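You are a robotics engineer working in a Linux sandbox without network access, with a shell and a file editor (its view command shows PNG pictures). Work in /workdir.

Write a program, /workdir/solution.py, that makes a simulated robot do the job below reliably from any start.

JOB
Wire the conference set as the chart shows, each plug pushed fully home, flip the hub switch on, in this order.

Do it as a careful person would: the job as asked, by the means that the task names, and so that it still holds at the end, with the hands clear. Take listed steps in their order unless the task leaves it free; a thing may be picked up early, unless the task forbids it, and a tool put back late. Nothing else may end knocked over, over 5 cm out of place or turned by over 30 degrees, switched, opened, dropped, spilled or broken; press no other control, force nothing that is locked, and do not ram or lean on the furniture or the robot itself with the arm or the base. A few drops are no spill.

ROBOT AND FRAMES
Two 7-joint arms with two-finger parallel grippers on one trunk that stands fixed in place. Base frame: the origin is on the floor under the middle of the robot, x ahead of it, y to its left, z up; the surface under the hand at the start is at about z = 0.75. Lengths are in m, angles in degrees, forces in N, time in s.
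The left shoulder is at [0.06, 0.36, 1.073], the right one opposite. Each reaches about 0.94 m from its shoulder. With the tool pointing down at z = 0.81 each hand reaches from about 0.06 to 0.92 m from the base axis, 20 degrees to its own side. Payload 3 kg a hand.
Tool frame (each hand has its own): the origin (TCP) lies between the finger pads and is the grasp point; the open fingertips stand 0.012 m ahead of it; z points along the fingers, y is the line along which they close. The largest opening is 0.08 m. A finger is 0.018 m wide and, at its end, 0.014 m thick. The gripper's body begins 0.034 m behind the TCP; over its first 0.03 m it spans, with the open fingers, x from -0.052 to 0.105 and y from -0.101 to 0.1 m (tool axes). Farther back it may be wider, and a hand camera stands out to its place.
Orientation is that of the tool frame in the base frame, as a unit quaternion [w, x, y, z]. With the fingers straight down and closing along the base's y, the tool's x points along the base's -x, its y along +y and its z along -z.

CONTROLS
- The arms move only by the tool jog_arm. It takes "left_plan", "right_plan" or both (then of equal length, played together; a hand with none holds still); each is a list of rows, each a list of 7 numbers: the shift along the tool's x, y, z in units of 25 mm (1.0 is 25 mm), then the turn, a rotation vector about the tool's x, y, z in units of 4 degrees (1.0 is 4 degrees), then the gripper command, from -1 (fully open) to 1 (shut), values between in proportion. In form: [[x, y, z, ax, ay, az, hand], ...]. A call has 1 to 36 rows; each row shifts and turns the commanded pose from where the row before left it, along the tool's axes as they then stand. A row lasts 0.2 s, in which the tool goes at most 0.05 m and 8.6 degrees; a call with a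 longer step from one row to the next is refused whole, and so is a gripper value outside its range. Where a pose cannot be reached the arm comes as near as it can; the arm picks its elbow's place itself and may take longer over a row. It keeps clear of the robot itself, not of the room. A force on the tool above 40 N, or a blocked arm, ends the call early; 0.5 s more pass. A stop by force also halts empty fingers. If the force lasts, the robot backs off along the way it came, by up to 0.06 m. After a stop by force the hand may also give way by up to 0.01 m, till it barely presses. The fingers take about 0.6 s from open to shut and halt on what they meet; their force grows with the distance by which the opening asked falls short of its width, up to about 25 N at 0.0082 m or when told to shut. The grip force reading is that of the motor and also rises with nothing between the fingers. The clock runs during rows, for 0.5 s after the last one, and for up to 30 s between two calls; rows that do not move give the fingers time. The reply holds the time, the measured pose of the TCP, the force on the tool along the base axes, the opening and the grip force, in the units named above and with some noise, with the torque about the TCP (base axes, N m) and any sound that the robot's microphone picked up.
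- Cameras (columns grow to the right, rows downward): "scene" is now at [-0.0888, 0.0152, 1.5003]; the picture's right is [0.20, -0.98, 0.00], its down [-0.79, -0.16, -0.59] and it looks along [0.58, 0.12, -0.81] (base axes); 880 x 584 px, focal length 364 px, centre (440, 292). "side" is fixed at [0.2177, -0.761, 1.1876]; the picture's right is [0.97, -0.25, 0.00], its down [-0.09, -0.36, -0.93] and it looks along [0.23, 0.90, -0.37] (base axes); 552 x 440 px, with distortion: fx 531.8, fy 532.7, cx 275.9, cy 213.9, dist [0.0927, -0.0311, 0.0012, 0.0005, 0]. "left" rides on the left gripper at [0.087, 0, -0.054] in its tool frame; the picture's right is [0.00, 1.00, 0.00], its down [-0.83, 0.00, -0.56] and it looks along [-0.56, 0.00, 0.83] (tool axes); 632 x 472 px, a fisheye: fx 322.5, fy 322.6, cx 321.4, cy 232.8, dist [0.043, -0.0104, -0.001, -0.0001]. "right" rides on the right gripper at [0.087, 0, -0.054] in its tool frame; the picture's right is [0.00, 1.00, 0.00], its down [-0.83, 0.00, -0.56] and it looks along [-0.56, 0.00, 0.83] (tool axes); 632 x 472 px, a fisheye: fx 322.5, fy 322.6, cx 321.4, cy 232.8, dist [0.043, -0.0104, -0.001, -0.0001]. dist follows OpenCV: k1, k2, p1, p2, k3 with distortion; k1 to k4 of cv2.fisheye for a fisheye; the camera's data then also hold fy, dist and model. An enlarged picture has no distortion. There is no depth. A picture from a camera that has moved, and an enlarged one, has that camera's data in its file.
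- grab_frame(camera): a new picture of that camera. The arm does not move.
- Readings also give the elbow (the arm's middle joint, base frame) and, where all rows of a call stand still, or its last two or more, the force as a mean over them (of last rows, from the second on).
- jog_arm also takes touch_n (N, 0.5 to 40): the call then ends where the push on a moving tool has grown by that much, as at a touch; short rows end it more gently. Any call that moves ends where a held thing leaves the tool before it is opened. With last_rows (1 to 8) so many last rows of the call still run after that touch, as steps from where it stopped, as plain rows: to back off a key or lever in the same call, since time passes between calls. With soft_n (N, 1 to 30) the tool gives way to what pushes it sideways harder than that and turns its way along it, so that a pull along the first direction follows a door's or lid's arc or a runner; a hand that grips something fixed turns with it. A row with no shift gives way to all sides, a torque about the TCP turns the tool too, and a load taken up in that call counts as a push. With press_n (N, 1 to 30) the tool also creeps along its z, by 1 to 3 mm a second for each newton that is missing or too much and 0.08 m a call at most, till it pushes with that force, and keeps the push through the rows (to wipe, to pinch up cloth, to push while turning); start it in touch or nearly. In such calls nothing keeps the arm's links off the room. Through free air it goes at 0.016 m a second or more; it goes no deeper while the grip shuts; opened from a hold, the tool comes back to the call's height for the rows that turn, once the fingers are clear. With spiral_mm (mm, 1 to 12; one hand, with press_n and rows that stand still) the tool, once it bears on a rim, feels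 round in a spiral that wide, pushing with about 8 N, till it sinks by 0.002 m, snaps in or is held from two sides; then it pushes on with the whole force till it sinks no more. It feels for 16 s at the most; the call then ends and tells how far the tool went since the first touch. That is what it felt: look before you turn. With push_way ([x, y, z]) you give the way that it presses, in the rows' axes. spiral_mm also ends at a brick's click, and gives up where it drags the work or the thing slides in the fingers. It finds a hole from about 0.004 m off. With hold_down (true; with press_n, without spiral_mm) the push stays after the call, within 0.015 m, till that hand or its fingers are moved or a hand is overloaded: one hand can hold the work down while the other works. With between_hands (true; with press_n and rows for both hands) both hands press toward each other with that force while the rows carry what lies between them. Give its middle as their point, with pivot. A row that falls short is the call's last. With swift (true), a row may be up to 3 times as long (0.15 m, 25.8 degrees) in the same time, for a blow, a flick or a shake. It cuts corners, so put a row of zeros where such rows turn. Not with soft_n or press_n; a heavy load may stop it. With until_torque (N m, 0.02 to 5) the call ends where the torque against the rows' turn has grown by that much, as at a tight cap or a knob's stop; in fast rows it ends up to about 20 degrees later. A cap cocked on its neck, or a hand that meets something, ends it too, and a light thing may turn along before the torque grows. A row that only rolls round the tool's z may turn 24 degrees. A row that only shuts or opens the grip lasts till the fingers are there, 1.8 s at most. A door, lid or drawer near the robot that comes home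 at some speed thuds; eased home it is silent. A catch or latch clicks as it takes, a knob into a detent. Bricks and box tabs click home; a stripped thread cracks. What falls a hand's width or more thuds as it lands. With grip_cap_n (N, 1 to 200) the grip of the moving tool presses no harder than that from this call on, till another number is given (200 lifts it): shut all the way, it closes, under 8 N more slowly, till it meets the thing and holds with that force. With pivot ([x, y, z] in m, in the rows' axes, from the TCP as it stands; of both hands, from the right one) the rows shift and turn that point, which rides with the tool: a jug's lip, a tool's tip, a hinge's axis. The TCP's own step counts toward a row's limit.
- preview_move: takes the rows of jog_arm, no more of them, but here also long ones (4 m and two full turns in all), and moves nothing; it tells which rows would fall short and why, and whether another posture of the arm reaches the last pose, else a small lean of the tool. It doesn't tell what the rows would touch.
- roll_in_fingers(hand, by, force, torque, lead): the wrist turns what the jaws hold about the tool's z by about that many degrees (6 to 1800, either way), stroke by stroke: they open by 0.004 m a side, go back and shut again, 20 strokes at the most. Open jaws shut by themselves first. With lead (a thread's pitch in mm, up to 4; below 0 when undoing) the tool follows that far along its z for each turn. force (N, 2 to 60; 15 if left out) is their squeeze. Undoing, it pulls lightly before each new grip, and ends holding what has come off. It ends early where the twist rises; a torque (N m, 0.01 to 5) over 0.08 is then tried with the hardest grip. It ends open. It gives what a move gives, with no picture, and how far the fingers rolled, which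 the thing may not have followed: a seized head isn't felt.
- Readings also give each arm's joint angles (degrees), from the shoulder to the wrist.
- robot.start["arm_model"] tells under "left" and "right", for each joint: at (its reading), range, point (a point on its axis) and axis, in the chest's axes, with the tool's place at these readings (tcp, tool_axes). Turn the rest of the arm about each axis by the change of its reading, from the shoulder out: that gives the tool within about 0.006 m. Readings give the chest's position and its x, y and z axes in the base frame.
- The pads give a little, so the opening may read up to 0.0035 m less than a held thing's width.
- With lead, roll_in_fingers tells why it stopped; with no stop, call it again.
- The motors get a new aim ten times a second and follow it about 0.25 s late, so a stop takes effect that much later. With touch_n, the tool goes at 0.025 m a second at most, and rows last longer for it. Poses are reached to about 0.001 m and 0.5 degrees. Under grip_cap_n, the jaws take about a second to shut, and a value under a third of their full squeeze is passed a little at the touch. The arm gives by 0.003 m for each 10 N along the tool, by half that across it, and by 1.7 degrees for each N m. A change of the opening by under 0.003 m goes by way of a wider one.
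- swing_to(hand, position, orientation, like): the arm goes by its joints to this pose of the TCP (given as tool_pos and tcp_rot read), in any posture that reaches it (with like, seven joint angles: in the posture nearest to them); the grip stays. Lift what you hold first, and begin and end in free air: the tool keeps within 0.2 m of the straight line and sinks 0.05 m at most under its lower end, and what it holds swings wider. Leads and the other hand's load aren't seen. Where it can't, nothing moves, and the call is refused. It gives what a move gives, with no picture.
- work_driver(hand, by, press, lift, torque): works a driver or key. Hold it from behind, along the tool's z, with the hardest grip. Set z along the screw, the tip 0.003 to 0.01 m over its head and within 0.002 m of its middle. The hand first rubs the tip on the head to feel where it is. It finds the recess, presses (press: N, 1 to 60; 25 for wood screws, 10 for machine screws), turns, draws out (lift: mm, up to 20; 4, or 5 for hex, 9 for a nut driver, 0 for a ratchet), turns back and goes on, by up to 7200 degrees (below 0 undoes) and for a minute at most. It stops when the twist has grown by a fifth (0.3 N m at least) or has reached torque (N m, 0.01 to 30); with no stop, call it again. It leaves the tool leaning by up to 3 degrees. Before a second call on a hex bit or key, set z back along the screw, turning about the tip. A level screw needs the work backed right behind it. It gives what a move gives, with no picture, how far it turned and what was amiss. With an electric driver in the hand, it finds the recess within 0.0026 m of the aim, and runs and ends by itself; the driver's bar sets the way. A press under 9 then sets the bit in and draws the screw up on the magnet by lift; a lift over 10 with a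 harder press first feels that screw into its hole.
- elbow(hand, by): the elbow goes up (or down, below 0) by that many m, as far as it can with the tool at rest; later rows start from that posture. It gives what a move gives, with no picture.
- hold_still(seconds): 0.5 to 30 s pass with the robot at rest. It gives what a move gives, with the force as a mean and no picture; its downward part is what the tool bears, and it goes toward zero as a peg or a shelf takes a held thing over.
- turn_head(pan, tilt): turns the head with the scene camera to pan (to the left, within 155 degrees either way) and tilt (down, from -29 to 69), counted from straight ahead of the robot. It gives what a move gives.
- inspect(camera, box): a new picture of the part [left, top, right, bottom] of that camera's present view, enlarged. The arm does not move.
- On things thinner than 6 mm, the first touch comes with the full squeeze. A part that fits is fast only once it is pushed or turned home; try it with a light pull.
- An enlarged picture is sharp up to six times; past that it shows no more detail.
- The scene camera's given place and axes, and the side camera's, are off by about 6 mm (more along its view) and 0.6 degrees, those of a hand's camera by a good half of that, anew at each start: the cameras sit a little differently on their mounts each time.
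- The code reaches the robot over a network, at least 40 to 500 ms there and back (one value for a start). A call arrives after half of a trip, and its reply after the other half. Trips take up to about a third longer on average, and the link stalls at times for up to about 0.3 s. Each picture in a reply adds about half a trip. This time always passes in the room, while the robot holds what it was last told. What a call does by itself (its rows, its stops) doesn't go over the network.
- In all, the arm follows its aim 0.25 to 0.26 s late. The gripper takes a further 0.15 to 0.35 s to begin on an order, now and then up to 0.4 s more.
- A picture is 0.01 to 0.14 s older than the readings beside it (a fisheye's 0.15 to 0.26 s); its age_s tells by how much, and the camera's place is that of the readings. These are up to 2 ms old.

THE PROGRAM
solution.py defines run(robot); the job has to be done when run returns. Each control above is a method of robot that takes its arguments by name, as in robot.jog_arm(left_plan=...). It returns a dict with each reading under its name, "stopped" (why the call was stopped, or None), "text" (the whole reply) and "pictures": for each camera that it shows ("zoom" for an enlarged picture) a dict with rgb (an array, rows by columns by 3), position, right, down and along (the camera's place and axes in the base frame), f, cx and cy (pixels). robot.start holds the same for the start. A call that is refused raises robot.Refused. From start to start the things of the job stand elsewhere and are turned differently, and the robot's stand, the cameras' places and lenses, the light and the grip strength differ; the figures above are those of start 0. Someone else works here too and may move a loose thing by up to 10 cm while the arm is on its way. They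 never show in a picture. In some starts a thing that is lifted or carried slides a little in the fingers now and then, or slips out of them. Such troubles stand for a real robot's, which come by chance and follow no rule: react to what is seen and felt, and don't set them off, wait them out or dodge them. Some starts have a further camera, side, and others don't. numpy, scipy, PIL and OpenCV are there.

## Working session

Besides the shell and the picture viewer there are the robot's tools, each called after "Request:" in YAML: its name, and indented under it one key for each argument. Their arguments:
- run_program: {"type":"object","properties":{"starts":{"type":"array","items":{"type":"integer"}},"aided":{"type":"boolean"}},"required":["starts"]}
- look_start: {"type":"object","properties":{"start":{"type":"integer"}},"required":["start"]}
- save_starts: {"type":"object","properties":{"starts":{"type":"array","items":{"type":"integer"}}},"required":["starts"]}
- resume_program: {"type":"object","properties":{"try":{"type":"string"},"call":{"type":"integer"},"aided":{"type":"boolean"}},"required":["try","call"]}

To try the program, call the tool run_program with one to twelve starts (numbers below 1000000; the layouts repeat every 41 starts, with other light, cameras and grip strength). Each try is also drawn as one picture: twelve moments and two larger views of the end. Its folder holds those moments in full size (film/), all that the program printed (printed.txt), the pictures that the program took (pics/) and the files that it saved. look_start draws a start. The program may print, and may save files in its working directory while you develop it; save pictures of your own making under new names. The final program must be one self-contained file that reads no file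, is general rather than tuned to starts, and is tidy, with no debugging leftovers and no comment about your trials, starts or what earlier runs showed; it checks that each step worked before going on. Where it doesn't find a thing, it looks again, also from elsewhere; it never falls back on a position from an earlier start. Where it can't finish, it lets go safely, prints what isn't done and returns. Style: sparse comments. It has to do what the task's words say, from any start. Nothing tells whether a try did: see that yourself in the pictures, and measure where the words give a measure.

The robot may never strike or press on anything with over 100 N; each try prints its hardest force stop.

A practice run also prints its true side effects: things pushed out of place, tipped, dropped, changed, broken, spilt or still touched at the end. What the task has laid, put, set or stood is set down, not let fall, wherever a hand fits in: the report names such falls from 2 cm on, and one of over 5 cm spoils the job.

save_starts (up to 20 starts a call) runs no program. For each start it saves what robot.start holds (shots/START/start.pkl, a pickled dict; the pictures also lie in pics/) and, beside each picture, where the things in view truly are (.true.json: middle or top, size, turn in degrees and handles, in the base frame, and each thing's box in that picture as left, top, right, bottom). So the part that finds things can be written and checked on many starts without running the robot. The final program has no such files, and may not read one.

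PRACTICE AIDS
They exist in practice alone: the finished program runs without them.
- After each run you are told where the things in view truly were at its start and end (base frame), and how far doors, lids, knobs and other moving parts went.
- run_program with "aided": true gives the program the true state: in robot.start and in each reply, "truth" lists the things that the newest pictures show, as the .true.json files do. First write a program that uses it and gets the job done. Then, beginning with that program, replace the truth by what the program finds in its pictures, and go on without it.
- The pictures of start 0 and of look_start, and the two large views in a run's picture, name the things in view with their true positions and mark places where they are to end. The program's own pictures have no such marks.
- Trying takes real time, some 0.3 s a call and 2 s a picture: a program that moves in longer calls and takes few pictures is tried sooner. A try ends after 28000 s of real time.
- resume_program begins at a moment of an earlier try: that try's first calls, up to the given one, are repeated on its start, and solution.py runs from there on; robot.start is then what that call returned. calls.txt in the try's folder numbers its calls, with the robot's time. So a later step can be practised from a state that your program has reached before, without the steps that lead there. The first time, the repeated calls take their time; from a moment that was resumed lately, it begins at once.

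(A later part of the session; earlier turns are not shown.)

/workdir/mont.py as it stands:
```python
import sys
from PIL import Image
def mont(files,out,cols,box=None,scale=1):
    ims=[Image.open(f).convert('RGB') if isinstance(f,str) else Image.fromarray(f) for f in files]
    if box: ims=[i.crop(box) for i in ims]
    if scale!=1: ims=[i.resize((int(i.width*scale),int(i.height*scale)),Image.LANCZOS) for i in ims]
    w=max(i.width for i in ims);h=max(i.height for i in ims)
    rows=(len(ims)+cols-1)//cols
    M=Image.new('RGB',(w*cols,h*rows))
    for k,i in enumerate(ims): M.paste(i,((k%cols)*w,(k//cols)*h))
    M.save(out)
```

View /workdir/v/a.png

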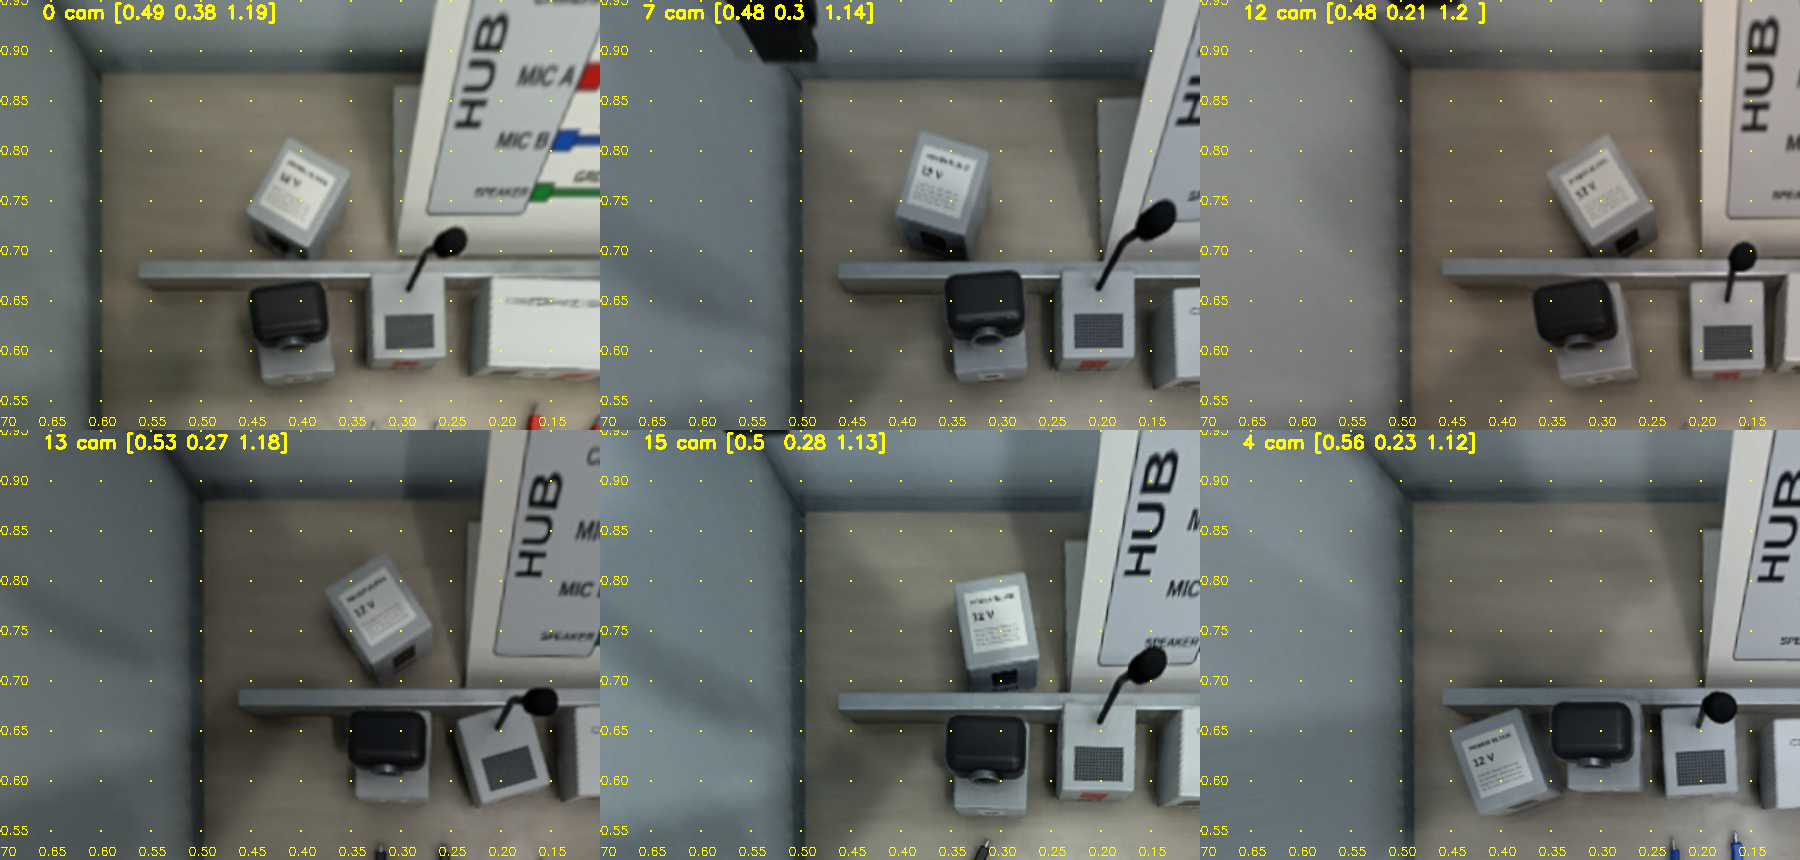

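```bash
cd /workdir && ls -la . src runs && cat dev.py
```

```text
.:
total 108
drwxr-xr-x  8 agent agent  4096 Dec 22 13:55 .
drwxr-xr-x 22 root  root   4096 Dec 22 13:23 ..
-rw-r--r--  1 agent agent   293 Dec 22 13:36 M3.pkl
-rw-r--r--  1 agent agent  2125 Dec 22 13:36 ba.py
-rw-r--r--  1 agent agent  1245 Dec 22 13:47 dev.py
-rw-r--r--  1 agent agent   616 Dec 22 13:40 grid.py
-rw-r--r--  1 agent agent   535 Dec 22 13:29 mont.py
-rw-r--r--  1 agent agent   935 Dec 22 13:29 ortho.py
drwxr-xr-x  2 agent agent  4096 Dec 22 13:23 pics
drwxr-xr-x  7 agent agent  4096 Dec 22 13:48 runs
drwxr-xr-x 22 agent agent  4096 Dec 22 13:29 shots
-rw-r--r--  1 agent agent 23832 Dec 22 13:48 solution.py
drwxr-xr-x  2 agent agent  4096 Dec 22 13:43 src
drwxr-xr-x  3 agent agent  4096 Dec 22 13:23 start0
-rw-r--r--  1 agent agent  1653 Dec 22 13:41 t1.py
-rw-r--r--  1 agent agent   935 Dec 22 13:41 t2.py
-rw-r--r--  1 agent agent  1314 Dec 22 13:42 t3.py
-rw-r--r--  1 agent agent   579 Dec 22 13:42 t4.py
-rw-r--r--  1 agent agent   704 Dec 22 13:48 t5.py
-rw-r--r--  1 agent agent   744 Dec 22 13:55 t6.py
drwxr-xr-x  2 agent agent  4096 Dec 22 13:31 v

runs:
total 28
drwxr-xr-x 7 agent agent 4096 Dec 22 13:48 .
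drwxr-xr-x 8 agent agent 4096 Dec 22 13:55 ..
drwxr-xr-x 4 agent agent 4096 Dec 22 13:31 002_start0
drwxr-xr-x 4 agent agent 4096 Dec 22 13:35 003_start3
drwxr-xr-x 4 agent agent 4096 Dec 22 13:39 004_start3
drwxr-xr-x 4 agent agent 4096 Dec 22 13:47 005_start3
drwxr-xr-x 4 agent agent 4096 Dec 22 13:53 006_start3

src:
total 60
drwxr-xr-x 2 agent agent 4096 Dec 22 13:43 .
drwxr-xr-x 8 agent agent 4096 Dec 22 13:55 ..
-rw-r--r-- 1 agent agent 5458 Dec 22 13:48 10_base.py
-rw-r--r-- 1 agent agent 2179 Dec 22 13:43 20_mount.py
-rw-r--r-- 1 agent agent 5713 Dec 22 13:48 30_socket.py
-rw-r--r-- 1 agent agent 4705 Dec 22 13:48 50_arm.py
-rw-r--r-- 1 agent agent 3356 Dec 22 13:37 base0.py
-rw-r--r-- 1 agent agent 1271 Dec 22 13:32 e1.py
-rw-r--r-- 1 agent agent 1317 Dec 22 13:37 e2.py
-rw-r--r-- 1 agent agent 4391 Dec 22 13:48 e3.py
-rw-r--r-- 1 agent agent 1386 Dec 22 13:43 rec.py
import pickle,time,glob,os,sys,json
from PIL import Image
from mont import mont
for f in sorted(glob.glob('src/[0-9]*.py')): exec(compile(open(f).read(),f,'exec'))
np.set_printoptions(precision=4,suppress=True,linewidth=200)
def rundir(n): return sorted(glob.glob('runs/%03d_*'%n))[0] if isinstance(n,int) else n
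def load(n):
    d=rundir(n);D=pickle.load(open(d+'/log.pkl','rb'))
    fs=[f for f in sorted(glob.glob(d+'/pics/*.png'),key=lambda f:int(os.path.basename(f).split('_')[0])) if not os.path.basename(f).startswith('000')]
    if len(fs)!=len(D['log']): print('pics',len(fs),len(D['log']))
    for q,f in zip(D['log'],fs[-len(D['log']):]): q['file']=f;q['mounts']=D.get('mounts');q['run']=n
    return D['log']
def rgb(q): return np.array(Image.open(q['file']).convert('RGB'))
def view(q):
    p=dict(q['pic'],rgb=rgb(q));h=q['cam']
    if h not in('left','right'): return View(p)
    R=View(p).axes@MOUNT_AXES.T;m=q['mounts'][h]
    return View(p,np.array(q['read'][h+'_tool_pos'])+R@m[0],R@m[1])
def label(im,t):
    im=np.ascontiguousarray(im);cv2.putText(im,str(t),(4,18),0,0.6,(255,255,0),2);return im
def show(Q,cols=4,scale=0.7,out='v/a.png'):
    mont([label(rgb(q),'%s %s'%(q['n'],q['tag'])) for q in Q],out,cols,scale=scale)
```

```bash
cd /workdir && cat src/10_base.py src/20_mount.py
```

```text
"""Wires the conference set lead by lead, checks every plug, then switches the hub on."""
from collections import namedtuple

import cv2
import numpy as np
from scipy import ndimage
from scipy.optimize import least_squares
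from scipy.spatial.transform import Rotation

MM = 0.001
TABLE = 0.75
UP = np.array([0.0, 0.0, 1.0])
SOCKET_HEIGHT = 32 * MM
HUB_PITCH = 38 * MM

# Sizes in mm. The chart gives each lead the sockets of its own colour; slot counts leftward from the hub's middle.
Kind = namedtuple("Kind", "slot width height body pin boot pin_size hole")
KINDS = {
    "black": Kind(2, 12, 12, 26, 10, 10, (5.5, 5.5), (3.3,)),
    "white": Kind(1, 17, 10, 27, 9, 10, (12, 4.5), (6.6, 2.9)),
    "red": Kind(0, 12, 12, 27, 14, 10, (3.5, 3.5), (2.3,)),
    "blue": Kind(-1, 12, 12, 27, 14, 10, (3.5, 3.5), (2.3,)),
    "green": Kind(-2, 16, 13, 28, 12, 10, (12, 8), (6.5, 4.7)),
}


def heading(yaw):
    return np.array([np.cos(np.radians(yaw)), np.sin(np.radians(yaw)), 0.0])


def wrap(angle):
    return (angle + 180) % 360 - 180


def frame(yaw, pitch=0.0, roll=0.0):
    """Axes ahead, left and up of a thing; pitch raises its nose."""
    return Rotation.from_euler("ZYX", [yaw, -pitch, roll], degrees=True).as_matrix()


def tool_axes(yaw=0.0, pitch=0.0):
    """Fingers down with the camera behind them; pitch leans the fingers ahead."""
    return frame(yaw, pitch) @ np.diag([-1.0, 1.0, -1.0])


def at_height(point, z):
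    return np.array([point[0], point[1], z])


def box_corners(xs, ys, zs):
    return np.array([(x, y, z) for x in xs for y in ys for z in zs], float)


class View:
    """A picture with the place and the axes (right, down, along) of its camera."""

    def __init__(self, picture, position=None, axes=None):
        self.picture = picture
        self.rgb = picture["rgb"].astype(np.float32)
        self.position = np.asarray(picture["position"] if position is None else position, float)
        self.axes = np.column_stack([picture[k] for k in ("right", "down", "along")]) if axes is None else axes
        self.focal = np.array([picture["f"], picture.get("fy", picture["f"])])
        self.centre = np.array([picture["cx"], picture["cy"]]) - 0.5
        self.clear = np.pad(np.ones(np.array(self.rgb.shape[:2]) - 2, np.float32), 1)

    def project(self, points):
        return self.to_pixels((np.asarray(points) - self.position) @ self.axes)

    def to_pixels(self, local):
        if self.picture.get("model") == "fisheye":
            radius = np.linalg.norm(local[..., :2], axis=-1, keepdims=True) + 1e-12
            angle = np.arctan2(radius, local[..., 2:])
            bent = angle * (1 + sum(k * angle ** (2 * i + 2) for i, k in enumerate(self.picture["dist"])))
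            return self.centre + self.focal * local[..., :2] * bent / radius
        return self.centre + self.focal * local[..., :2] / np.maximum(local[..., 2:], 1e-3)

    def at_pixels(self, pixels, image=None):
        grid = np.clip(pixels, -1e4, 1e4).astype(np.float32)
        return cv2.remap(self.rgb if image is None else image, grid[..., 0], grid[..., 1], cv2.INTER_LINEAR,
                         borderMode=cv2.BORDER_REPLICATE)

    def sample(self, points, cell):
        """Colours at a grid of points that lie `cell` apart."""
        reach = np.linalg.norm(points.reshape(-1, 3).mean(0) - self.position)
        blur = 0.4 * cell * self.focal[0] / reach
        return self.at_pixels(self.project(points), cv2.GaussianBlur(self.rgb, (0, 0), blur) if blur > 0.5 else None)

    def shows(self, points):
        pixels = np.clip(self.project(points), 0, np.array(self.clear.shape[::-1]) - 1).round().astype(int)
        return self.clear[pixels[..., 1], pixels[..., 0]] > 0

    def hide(self, corners):
        outline = cv2.convexHull(np.clip(self.project(corners), -1e4, 1e4).astype(np.int32))
        cv2.fillConvexPoly(self.clear, outline, 0)

    def slide_to(self, point, z):
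        """The point at height z that is seen in the same direction."""
        ray = point - self.position
        return self.position + ray * (z - self.position[2]) / ray[2]


def tones(rgb):
    """Log brightness and two colour axes, which shade leaves nearly alone."""
    total = rgb.sum(-1) + 24
    return np.stack([np.log(total), 2.5 * (rgb[..., 0] - rgb[..., 1]) / total,
                     1.5 * (2 * rgb[..., 2] - rgb[..., 0] - rgb[..., 1]) / total], -1).astype(np.float32)


def strongest(response, offsets):
    """Place and height of the peak in each row."""
    rows = np.arange(len(response))
    best = np.clip(response.argmax(1), 1, len(offsets) - 2)
    low, mid, high = (response[rows, best + k] for k in (-1, 0, 1))
    shift = np.clip(0.5 * (high - low) / np.maximum(2 * mid - low - high, 1e-6), -1, 1)
    return offsets[best] + shift * (offsets[1] - offsets[0]), mid


def slopes(view, image, pixels, normals, span):
    """Slope of the image along each normal, within span pixels of its point."""
    offsets = np.arange(-span - 1, span + 1.01, 0.5)
    tangents = normals[:, ::-1] * [1, -1]
    lines = pixels[:, None] + offsets[:, None] * normals[:, None]
    values = np.mean([view.at_pixels(lines + k * tangents[:, None], image) for k in (-2, -1, 0, 1, 2)], axis=0)
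    return 2 * ndimage.gaussian_filter1d(values, 2.0, axis=1, order=1, mode="nearest"), offsets


def pixel_normals(start, end):
    along = end - start
    return along[:, ::-1] * [1, -1] / (np.linalg.norm(along, axis=1, keepdims=True) + 1e-9)


MOUNT_PLACE = np.array([0.0866, 0.0, -0.0537])
MOUNT_AXES = np.array([[0.0, -0.827, -0.5622], [1.0, 0.0, 0.0], [0.0, -0.5622, 0.827]])
# Edges of a black finger pad, in mm in the tool frame, y from its gripping face.
PAD_EDGES = np.array([
    [(7, 1.0, 10.6), (7, 8.5, 10.8)],
    [(8.8, 9.12, 7.0), (8.8, 9.06, -4.8)],
    [(7.5, 7.9, -5.7), (-7.8, 7.95, -5.6)],
    [(-8.8, 7.0, -5.6), (-8.8, 0.9, -5.4)],
]) * MM


def fit_mount(picture, opening):
    """Place and axes of a hand camera in its tool frame, from where it sees the finger pads."""
    view = View(picture)
    grey = np.log(view.rgb.mean(2) + 12)
    steps = np.linspace(0, 1, 10)[:, None, None]
    points = (PAD_EDGES[:, 0] + steps * (PAD_EDGES[:, 1] - PAD_EDGES[:, 0])).reshape(-1, 3) + [0, opening / 2, 0]
    along = np.tile(PAD_EDGES[:, 1] - PAD_EDGES[:, 0], (len(steps), 1)) * 0.01
    points, along = np.vstack([points, points * [1, -1, 1]]), np.vstack([along, along * [-1, 1, -1]])

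    def mount(x):
        return MOUNT_PLACE + MOUNT_AXES @ x[:3] * 3 * MM, MOUNT_AXES @ Rotation.from_rotvec(x[3:] * 0.004).as_matrix()

    def seen(x, where):
        place, axes = mount(x)
        return view.to_pixels((where - place) @ axes)

    normals = pixel_normals(seen(np.zeros(6), points), seen(np.zeros(6), points + along))
    span = np.arange(-10, 10.1, 0.6) * MM
    shifts = np.stack(np.meshgrid(span, span, np.arange(-18, 18.1, 1.5) * MM), -1).reshape(-1, 3)
    pixels = seen(np.zeros(6), points - (shifts @ MOUNT_AXES.T)[:, None])
    gap = 0.006 * view.focal[0]
    smooth = cv2.GaussianBlur(grey, (0, 0), gap / 2)
    contrast = view.at_pixels(pixels + gap * normals, smooth) - view.at_pixels(pixels - gap * normals, smooth)
    x = np.r_[shifts[np.tanh(2 * contrast).mean(1).argmax()] / (3 * MM), 0, 0, 0]
    for reach in (8, 4, 3):
        pixels = seen(x, points)
        found = pixels + strongest(*slopes(view, view.rgb.mean(2), pixels, normals, reach))[0][:, None] * normals
        fit = least_squares(lambda v: np.r_[((seen(v, points) - found) * normals).sum(1), 1.5 * v], x, loss="soft_l1")
        x = fit.x
    return mount(x) if np.mean(np.abs(fit.fun[:-6]) < 1.2) > 0.8 else None
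```

```bash
cd /workdir && cat src/30_socket.py src/50_arm.py src/rec.py src/e3.py
```

```text
Socket = namedtuple("Socket", "point yaw score")


def box_distance(a, b, half_a, half_b, radius):
    da, db = np.abs(a) - half_a + radius, np.abs(b) - half_b + radius
    return np.hypot(np.maximum(da, 0), np.maximum(db, 0)) + np.minimum(np.maximum(da, db), 0) - radius


def face_parts(colour, a, b, soft):
    """Shares of plate, rim and hole at a (sideways) and b (upward), in mm from a socket's middle."""
    size = KINDS[colour].hole
    hole = np.hypot(a, b) - size[0] if len(size) == 1 else box_distance(a, b, *size, 0)
    plate = box_distance(a, b + 1, 13.5, 11.5, 4 if colour == "green" else 2)
    return [0.5 - 0.5 * np.tanh(d / soft) for d in (plate, hole - 0.65, hole)]


def face_template(colour, cell):
    paint = {"black": (30, 30, 28), "white": (122, 122, 116), "red": (125, 25, 22), "blue": (25, 52, 125),
             "green": (25, 88, 38)}[colour]
    a, b = np.meshgrid(np.arange(-18, 18.01, cell), np.arange(15, -15.01, -cell))
    image = np.full(a.shape + (3,), 100.0)
    for share, rgb in zip(face_parts(colour, a, b, cell), (paint, (95, 95, 95), (25, 24, 22))):
        image += share[..., None] * (np.array(rgb) - image)
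    return tones(image)


def scan_sockets(view, colour, point, yaws, half_width, half_height, cell=0.75):
    """Likely sockets of this colour around a point at socket height, best first."""
    template = face_template(colour, cell)
    a, b = np.meshgrid(np.arange(-half_width / MM - 18, half_width / MM + 18, cell),
                       np.arange(half_height / MM + 15, -half_height / MM - 15, -cell))
    rows, columns = (n // 2 for n in template.shape[:2])
    energy = ((template - template.mean((0, 1))) ** 2).sum()
    found = []
    for yaw in yaws:
        grid = point + (a[..., None] * heading(yaw + 90) + b[..., None] * UP) * MM
        image = tones(view.sample(grid, cell * MM))
        gain = cv2.matchTemplate(image, template, cv2.TM_CCOEFF) / energy
        score = cv2.matchTemplate(image, template, cv2.TM_CCOEFF_NORMED) * np.clip(gain / 0.4, 0, 1)
        for i, j in zip(*np.nonzero((score > 0.45) & (score == ndimage.maximum_filter(score, 15)))):
            if view.shows(grid[i + rows, j + columns]):
                found.append(Socket(view.slide_to(grid[i + rows, j + columns], point[2]), yaw, float(score[i, j])))
    return distinct(found, 20 * MM)


def distinct(things, gap):
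    kept = []
    for thing in sorted(things, key=lambda t: -t.score):
        if all(np.linalg.norm(thing.point[:2] - other.point[:2]) > gap for other in kept):
            kept.append(thing)
    return kept


def fit_socket(view, colour, guess):
    """Refines a socket's place and heading; the score is the share of the picture that the model explains."""
    a, b = np.meshgrid(np.arange(-17, 17.01, 0.4), np.arange(-15.5, 14, 0.4))
    soft = max(0.35, 1.5 * np.linalg.norm(guess.point - view.position) / view.focal[0] / MM)
    point, yaw = guess.point, guess.yaw
    for blur in (1.2, 0.3):
        grid = point + (a[..., None] * heading(yaw + 90) + b[..., None] * UP) * MM
        seen = ndimage.minimum_filter(view.shows(grid), 1 + 2 * int(blur / 0.3))
        if seen.mean() < 0.3:
            return guess._replace(score=0.0)
        colours = cv2.GaussianBlur(view.sample(grid, 0.4 * MM), (0, 0), blur / 0.4)[seen].astype(float)
        rays, level = grid[seen] - view.position, np.stack([np.ones_like(a), a, b], -1)[seen]

        def misfit(x):
            middle, way = point + [x[0] * MM, x[1] * MM, 0], heading(yaw + x[2])
            hits = (view.position - middle + rays * ((middle - view.position) @ way / (rays @ way))[:, None]) / MM
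            parts = face_parts(colour, hits @ np.cross(UP, way), hits[:, 2], np.hypot(soft, 1.2 * blur))
            basis = np.column_stack([level, *parts, parts[0] * level[:, 1], parts[0] * level[:, 2]])
            return (colours - basis @ np.linalg.solve(basis.T @ basis + 1e-3 * np.eye(8), basis.T @ colours)).ravel()

        fit = least_squares(misfit, np.zeros(3), method="lm", x_scale=[1, 1, 3], max_nfev=40, ftol=1e-4)
        point, yaw = point + [fit.x[0] * MM, fit.x[1] * MM, 0], yaw + fit.x[2]
    plain = colours - level @ np.linalg.lstsq(level, colours, rcond=None)[0]
    return Socket(point, yaw, 1 - (fit.fun ** 2).sum() / ((plain ** 2).sum() + 1e-6))


def foot_heading(view, socket):
    """Heading of a device from the dark line where its front meets the table."""
    a, b = np.arange(-26, 26.1, 0.5), np.arange(-37, -26, 0.2)
    way = heading(socket.yaw)
    grid = socket.point + (a[:, None, None] * np.cross(UP, way) + b[:, None] * UP) * MM
    grey = ndimage.gaussian_filter(tones(view.sample(grid, 0.2 * MM))[..., 0], (1.5, 2), order=(0, 1), mode="nearest")
    heights, strength = strongest(-grey, b)
    tilts, levels = (g.reshape(-1, 1) for g in np.meshgrid(np.arange(-0.1, 0.1, 0.004), b))
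    near = (np.abs(heights - levels - tilts * a) < 0.25) & (strength > 0.02)
    near = near[near.sum(1).argmax()]
    if near.sum() < 45:
        return socket.yaw
    line = np.polyfit(a[near], heights[near], 1)
    right, left = (view.slide_to(socket.point + (s * np.cross(UP, way) + np.polyval(line, s) * UP) * MM,
                                 socket.point[2] - SOCKET_HEIGHT) for s in (-26, 26))
    return np.degrees(np.arctan2(right[0] - left[0], left[1] - right[1]))


def find_socket(view, colour, guess, half_width=15 * MM, half_height=12 * MM):
    for rough in scan_sockets(view, colour, guess.point, guess.yaw + np.array([-12, 0, 12]), half_width, half_height)[:2]:
        socket = fit_socket(view, colour, rough)
        if rough.score > 0.6 and socket.score > 0.8:
            return socket._replace(yaw=foot_heading(view, socket))
    return None


class Arm:
    """One arm with its gripper and camera; keeps track of the commanded pose."""

    def __init__(self, robot, side):
        self.robot, self.side = robot, side
        self.sign = 1 if side == "left" else -1
        self.reply = robot.start
        self.aim, self.aim_axes = self.position, self.axes
        self.width = self.opening
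        self.mount = MOUNT_PLACE, MOUNT_AXES
        self.table = TABLE

    @property
    def position(self):
        return np.array(self.reply[self.side + "_tool_pos"])

    @property
    def axes(self):
        return Rotation.from_quat(np.roll(self.reply[self.side + "_tcp_rot"], -1)).as_matrix()

    @property
    def force(self):
        return np.array(self.reply[self.side + "_wrist_force"])

    @property
    def opening(self):
        return self.reply[self.side + "_opening"]

    @property
    def joints(self):
        return np.array(self.reply[self.side + "_joint angles"])

    def follow(self, path, width=None, step=0.04, still=0, **options):
        """Goes through the poses (place, axes); tells whether it got to the end."""
        if width is not None:
            self.width = width
        grip = float(np.clip(1 - self.width / 0.04, -1, 1))
        rows, place, axes = [], self.aim, self.aim_axes
        for goal, goal_axes in path:
            turn = Rotation.from_matrix(axes.T @ goal_axes).as_rotvec()
            count = int(max(1, np.ceil(np.linalg.norm(goal - place) / step), np.ceil(np.linalg.norm(turn) / 0.13)))
            for _ in range(count):
                rows.append([*(axes.T @ (goal - place) / count / 0.025).tolist(),
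                             *(np.degrees(turn / count) / 4).tolist(), grip])
                axes = axes @ Rotation.from_rotvec(turn / count).as_matrix()
            place = np.array(goal, float)
        rows += [[0, 0, 0, 0, 0, 0, grip]] * still
        for first in range(0, len(rows), 36):
            self.reply = self.robot.jog_arm(**{self.side + "_plan": rows[first:first + 36]}, **options)
            if self.reply["stopped"]:
                break
        self.aim, self.aim_axes = place, axes
        if self.reply["stopped"] or "press_n" in options or "soft_n" in options:
            self.aim, self.aim_axes = self.position, self.axes
        return not self.reply["stopped"]

    def go(self, place, axes=None, **options):
        return self.follow([(np.asarray(place, float), self.aim_axes if axes is None else axes)], **options)

    def shift(self, by, **options):
        return self.go(self.aim + by, **options)

    def set_width(self, width):
        self.follow([], width=width, still=1)

    def settle(self, place, tolerance, free=None, tries=4):
        """Trims the measured place toward the wanted one; an error along `free` doesn't count."""
        for _ in range(tries):
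            error = place - self.position
            if free is not None:
                error -= free * (error @ free)
            if np.linalg.norm(error) < tolerance:
                break
            self.shift(0.75 * error)

    def view_of(self, picture):
        axes = View(picture).axes @ MOUNT_AXES.T
        view = View(picture, self.position + axes @ self.mount[0], axes @ self.mount[1])
        inner = self.opening / 2 / MM
        parts = [box_corners((-10, 10), (inner - 1, inner + 15), (-7, 11)),
                 np.vstack([box_corners((-10, 10), (inner + 7, inner + 16), [-6]),
                            box_corners((-11.5, 11.5), (inner + 14, inner + 27), (-21, -36))])]
        for part in parts + [p * [1, -1, 1] for p in parts] + [box_corners((-80, 20), (-100, 100), (-33, -50))]:
            view.hide(self.position + part @ axes.T * MM)
        return view

    def look(self, point=None, radius=None):
        if point is None:
            return self.view_of(self.robot.grab_frame(camera=self.side)["pictures"][self.side])
        whole = View(self.robot.start["pictures"][self.side], self.position + self.axes @ self.mount[0],
                     self.axes @ self.mount[1])
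        half = whole.focal[0] * np.arctan(radius / np.linalg.norm(point - whole.position))
        return self.view_of(zoom(self.robot, self.side, whole, whole.project(point) + [[-half], [half]]))

    def calibrate(self):
        mount = fit_mount(self.look(self.position, self.opening / 2 + 0.022).picture, self.opening)
        self.mount = mount or self.mount
        return mount is not None


def zoom(robot, camera, whole, pixels):
    size = np.array(whole.rgb.shape[1::-1])
    low = np.clip(pixels.min(0), 0, size - 30)
    high = np.clip(pixels.max(0), low + 30, size)
    return robot.inspect(camera=camera, box=[int(v) for v in (*low, *high)])["pictures"]["zoom"]


import pickle, time
np.set_printoptions(precision=4,suppress=True,linewidth=200)
class Rec:
    def __init__(s,robot):
        s.r=robot;s.start=robot.start;s.Refused=robot.Refused;s.last=robot.start;s.log=[];s.n=0;s.tag='';s.t0=time.time();s.moves=[]
    def __getattr__(s,name):
        def f(**kw):
            r=getattr(s.r,name)(**kw);s.n+=1
            if 'clock' in r:
                s.last=r;s.moves.append((s.n,name,{k:v for k,v in r.items() if k not in('pictures','truth')}))
            for c,p in r.get('pictures',{}).items():
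                s.log.append(dict(n=s.n,cam=kw.get('camera'),tag=s.tag,pic={k:v for k,v in p.items() if k!='rgb'},truth=r.get('truth'),read={k:v for k,v in s.last.items() if k not in('pictures','truth','text','arm_model')}))
            s.truth=r.get('truth')
            return r
        return f
    def dump(s,**kw):
        pickle.dump(dict(log=s.log,moves=s.moves,**kw),open('log.pkl','wb'));print('real',round(time.time()-s.t0))
def say(a,tag):
    r=a.reply
    extra=[l[:110] for l in r['text'].split('\n') if not l.startswith(('left_','right_','chest','head','clock','stops so','left joints','right joints'))]
    extra=[('touch' if 'as much as was asked' in l else l) for l in extra]
    print('#%d'%a.robot.n,r['clock'],a.side[0],tag,(a.position*1000).round(1),'e',((a.position-a.aim)*1000).round(1),'F',a.force,'w',a.opening,*extra)
def run(robot):
    robot=Rec(robot)
    A={h:Arm(robot,h) for h in ('left','right')}
    try: main(robot,A)
    finally: robot.dump(mounts={h:a.mount for h,a in A.items()})
def park(a):
    a.follow([(at_height(a.aim,max(a.aim[2],0.86)),a.aim_axes),(np.array([0.45,0.33*a.sign,1.1]),tool_axes())],width=0.03,still=1,step=0.048)
def main(robot,A):
    for a in A.values():
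        park(a);robot.tag='cal';print(a.calibrate())
    whole=View(robot.start['pictures']['scene'])
    def scene():
        robot.tag='scene'
        return View(zoom(robot,'scene',whole,whole.project(np.array([[x,y,0.76] for x in (0.33,0.68) for y in (-0.42,0.5)]))))
    v=scene();S={}
    for c in KINDS:
        S[c]=distinct([s for y in np.arange(-0.35,0.5,0.16) for s in scan_sockets(v,c,np.array([0.585,y,0.782]),[-14,-7,0,7,14],0.085,0.045)],0.02)[:4]
        print(c,[(s.point[:2].round(3).tolist(),s.yaw,round(s.score,2)) for s in S[c]])
    cur=None
    for c in ['red','blue','white','green','black']:
        k=KINDS[c]
        socks=sorted(S[c][:2],key=lambda s:abs(s.point[1]))
        socks=socks[::-1]
        for i,s in enumerate(socks):
            robot.tag='truth';robot.grab_frame(camera='scene')
            P=[t for t in robot.truth if t['name']==c+' plug' and t['centre'][2]<0.775]
            if len(P)<2-i:
                park(cur);cur=None;scene();P=[t for t in robot.truth if t['name']==c+' plug' and t['centre'][2]<0.775]
            print(c,[(t['centre'],t['yaw']+90,t['tilt'],t['size']) for t in robot.truth if c+' plug' in t['name']])
            t=max(P,key=lambda t:t['centre'][1]*np.sign(s.point[1]-socks[1-i].point[1]))
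            p=np.array(t['centre']);yaw=wrap(t['yaw']+90)
            if abs(yaw)>90: yaw=wrap(yaw+180)
            a=A['left' if p[1]+s.point[1]-yaw*0.002>0 else 'right']
            if cur and cur is not a: park(cur)
            cur=a
            pitch=18 if c=='green' and i==0 else 0
            L=(k.body+k.pin+k.boot)*MM
            front=p+(L/2-k.pin*MM)*heading(yaw);back=0.017
            g=at_height(front-back*heading(yaw),0.764);R=tool_axes(yaw,pitch)
            a.go([0.43,p[1],0.97],tool_axes(),still=1,width=0.08);robot.tag='survey';a.look(at_height(p,0.756),0.2)
            a.go(g+[0,0,0.07]-0.01*heading(yaw),R,width=(k.width+8)*MM,still=1);robot.tag='hover '+c;a.look(p,0.05)
            a.go(g+[0,0,0.016],still=1);a.settle(g+[0,0,0.016],0.0008,UP)
            a.shift([0,0,-0.022],touch_n=3,step=0.002);say(a,'touch');print(a.joints)
            tz=a.position[2]-(0.0122+0.005*np.sin(np.radians(pitch)))
            if abs(tz-TABLE)<0.002: a.table=tz
            a.shift([0,0,0.001]);a.set_width(0);say(a,'shut')
            dz=a.position[2]-a.table-k.height*MM/2
            robot.tag='held0 '+c;a.look(a.position,0.03)
            s=s._replace(point=at_height(s.point,a.table+SOCKET_HEIGHT))
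            st=at_height(s.point-0.06*heading(s.yaw)-0.045*a.sign*heading(s.yaw+90),0.86)
            a.follow([(at_height(a.aim,0.82),R),(st,tool_axes(s.yaw,pitch))],step=0.02,still=1);say(a,'standoff')
            robot.tag='standoff '+c;s2=find_socket(a.look(s.point,0.06),c,s,0.025,0.02)
            if s2 is None:
                a.go(st+[0,0.06*-a.sign,0.02],still=1);s2=find_socket(a.look(s.point,0.06),c,s,0.025,0.02);print('beside')
            print(s,s2);s=s2;u=heading(s.yaw)
            home=s.point-back*u+[0,0,dz];pre=home-(k.pin+8)*MM*u
            robot.tag='held1 '+c;a.look(a.position,0.03);a.follow([(pre-0.01*u+0.025*UP,tool_axes(s.yaw,pitch)),(pre,tool_axes(s.yaw,pitch))],step=0.02,still=1);a.settle(pre,0.0005,u);say(a,'pre');print(a.joints,'home',home)
            robot.tag='pre '+c;v=a.look(a.position,0.03);v.hide(a.position-dz*UP+box_corners((-20,18+k.pin),(-9,9),(-6,4))@frame(s.yaw).T*MM);v.hide(a.position-dz*UP+box_corners((-20,18),(-9,9),(-6,8))@frame(s.yaw).T*MM);print(fit_socket(v,c,s))
            a.shift(0.014*u,touch_n=2.5,step=0.002);say(a,'gap %.1f'%((home-a.position)@u*1000))
            for j in range(20):
                a.shift(0.003*u);say(a,'gap %.1f'%((home-a.position)@u*1000))
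                if -a.force@u>17: break
            a.go(a.position);a.set_width((k.width+8)*MM);say(a,'open')
            robot.tag='in '+c;a.look(a.position,0.04)
            a.follow([(a.aim+[0,0,0.03]-0.005*u,a.aim_axes),(a.aim+[0,0,0.06]-0.06*u,a.aim_axes)],step=0.02);say(a,'away')
    park(cur);scene()
```

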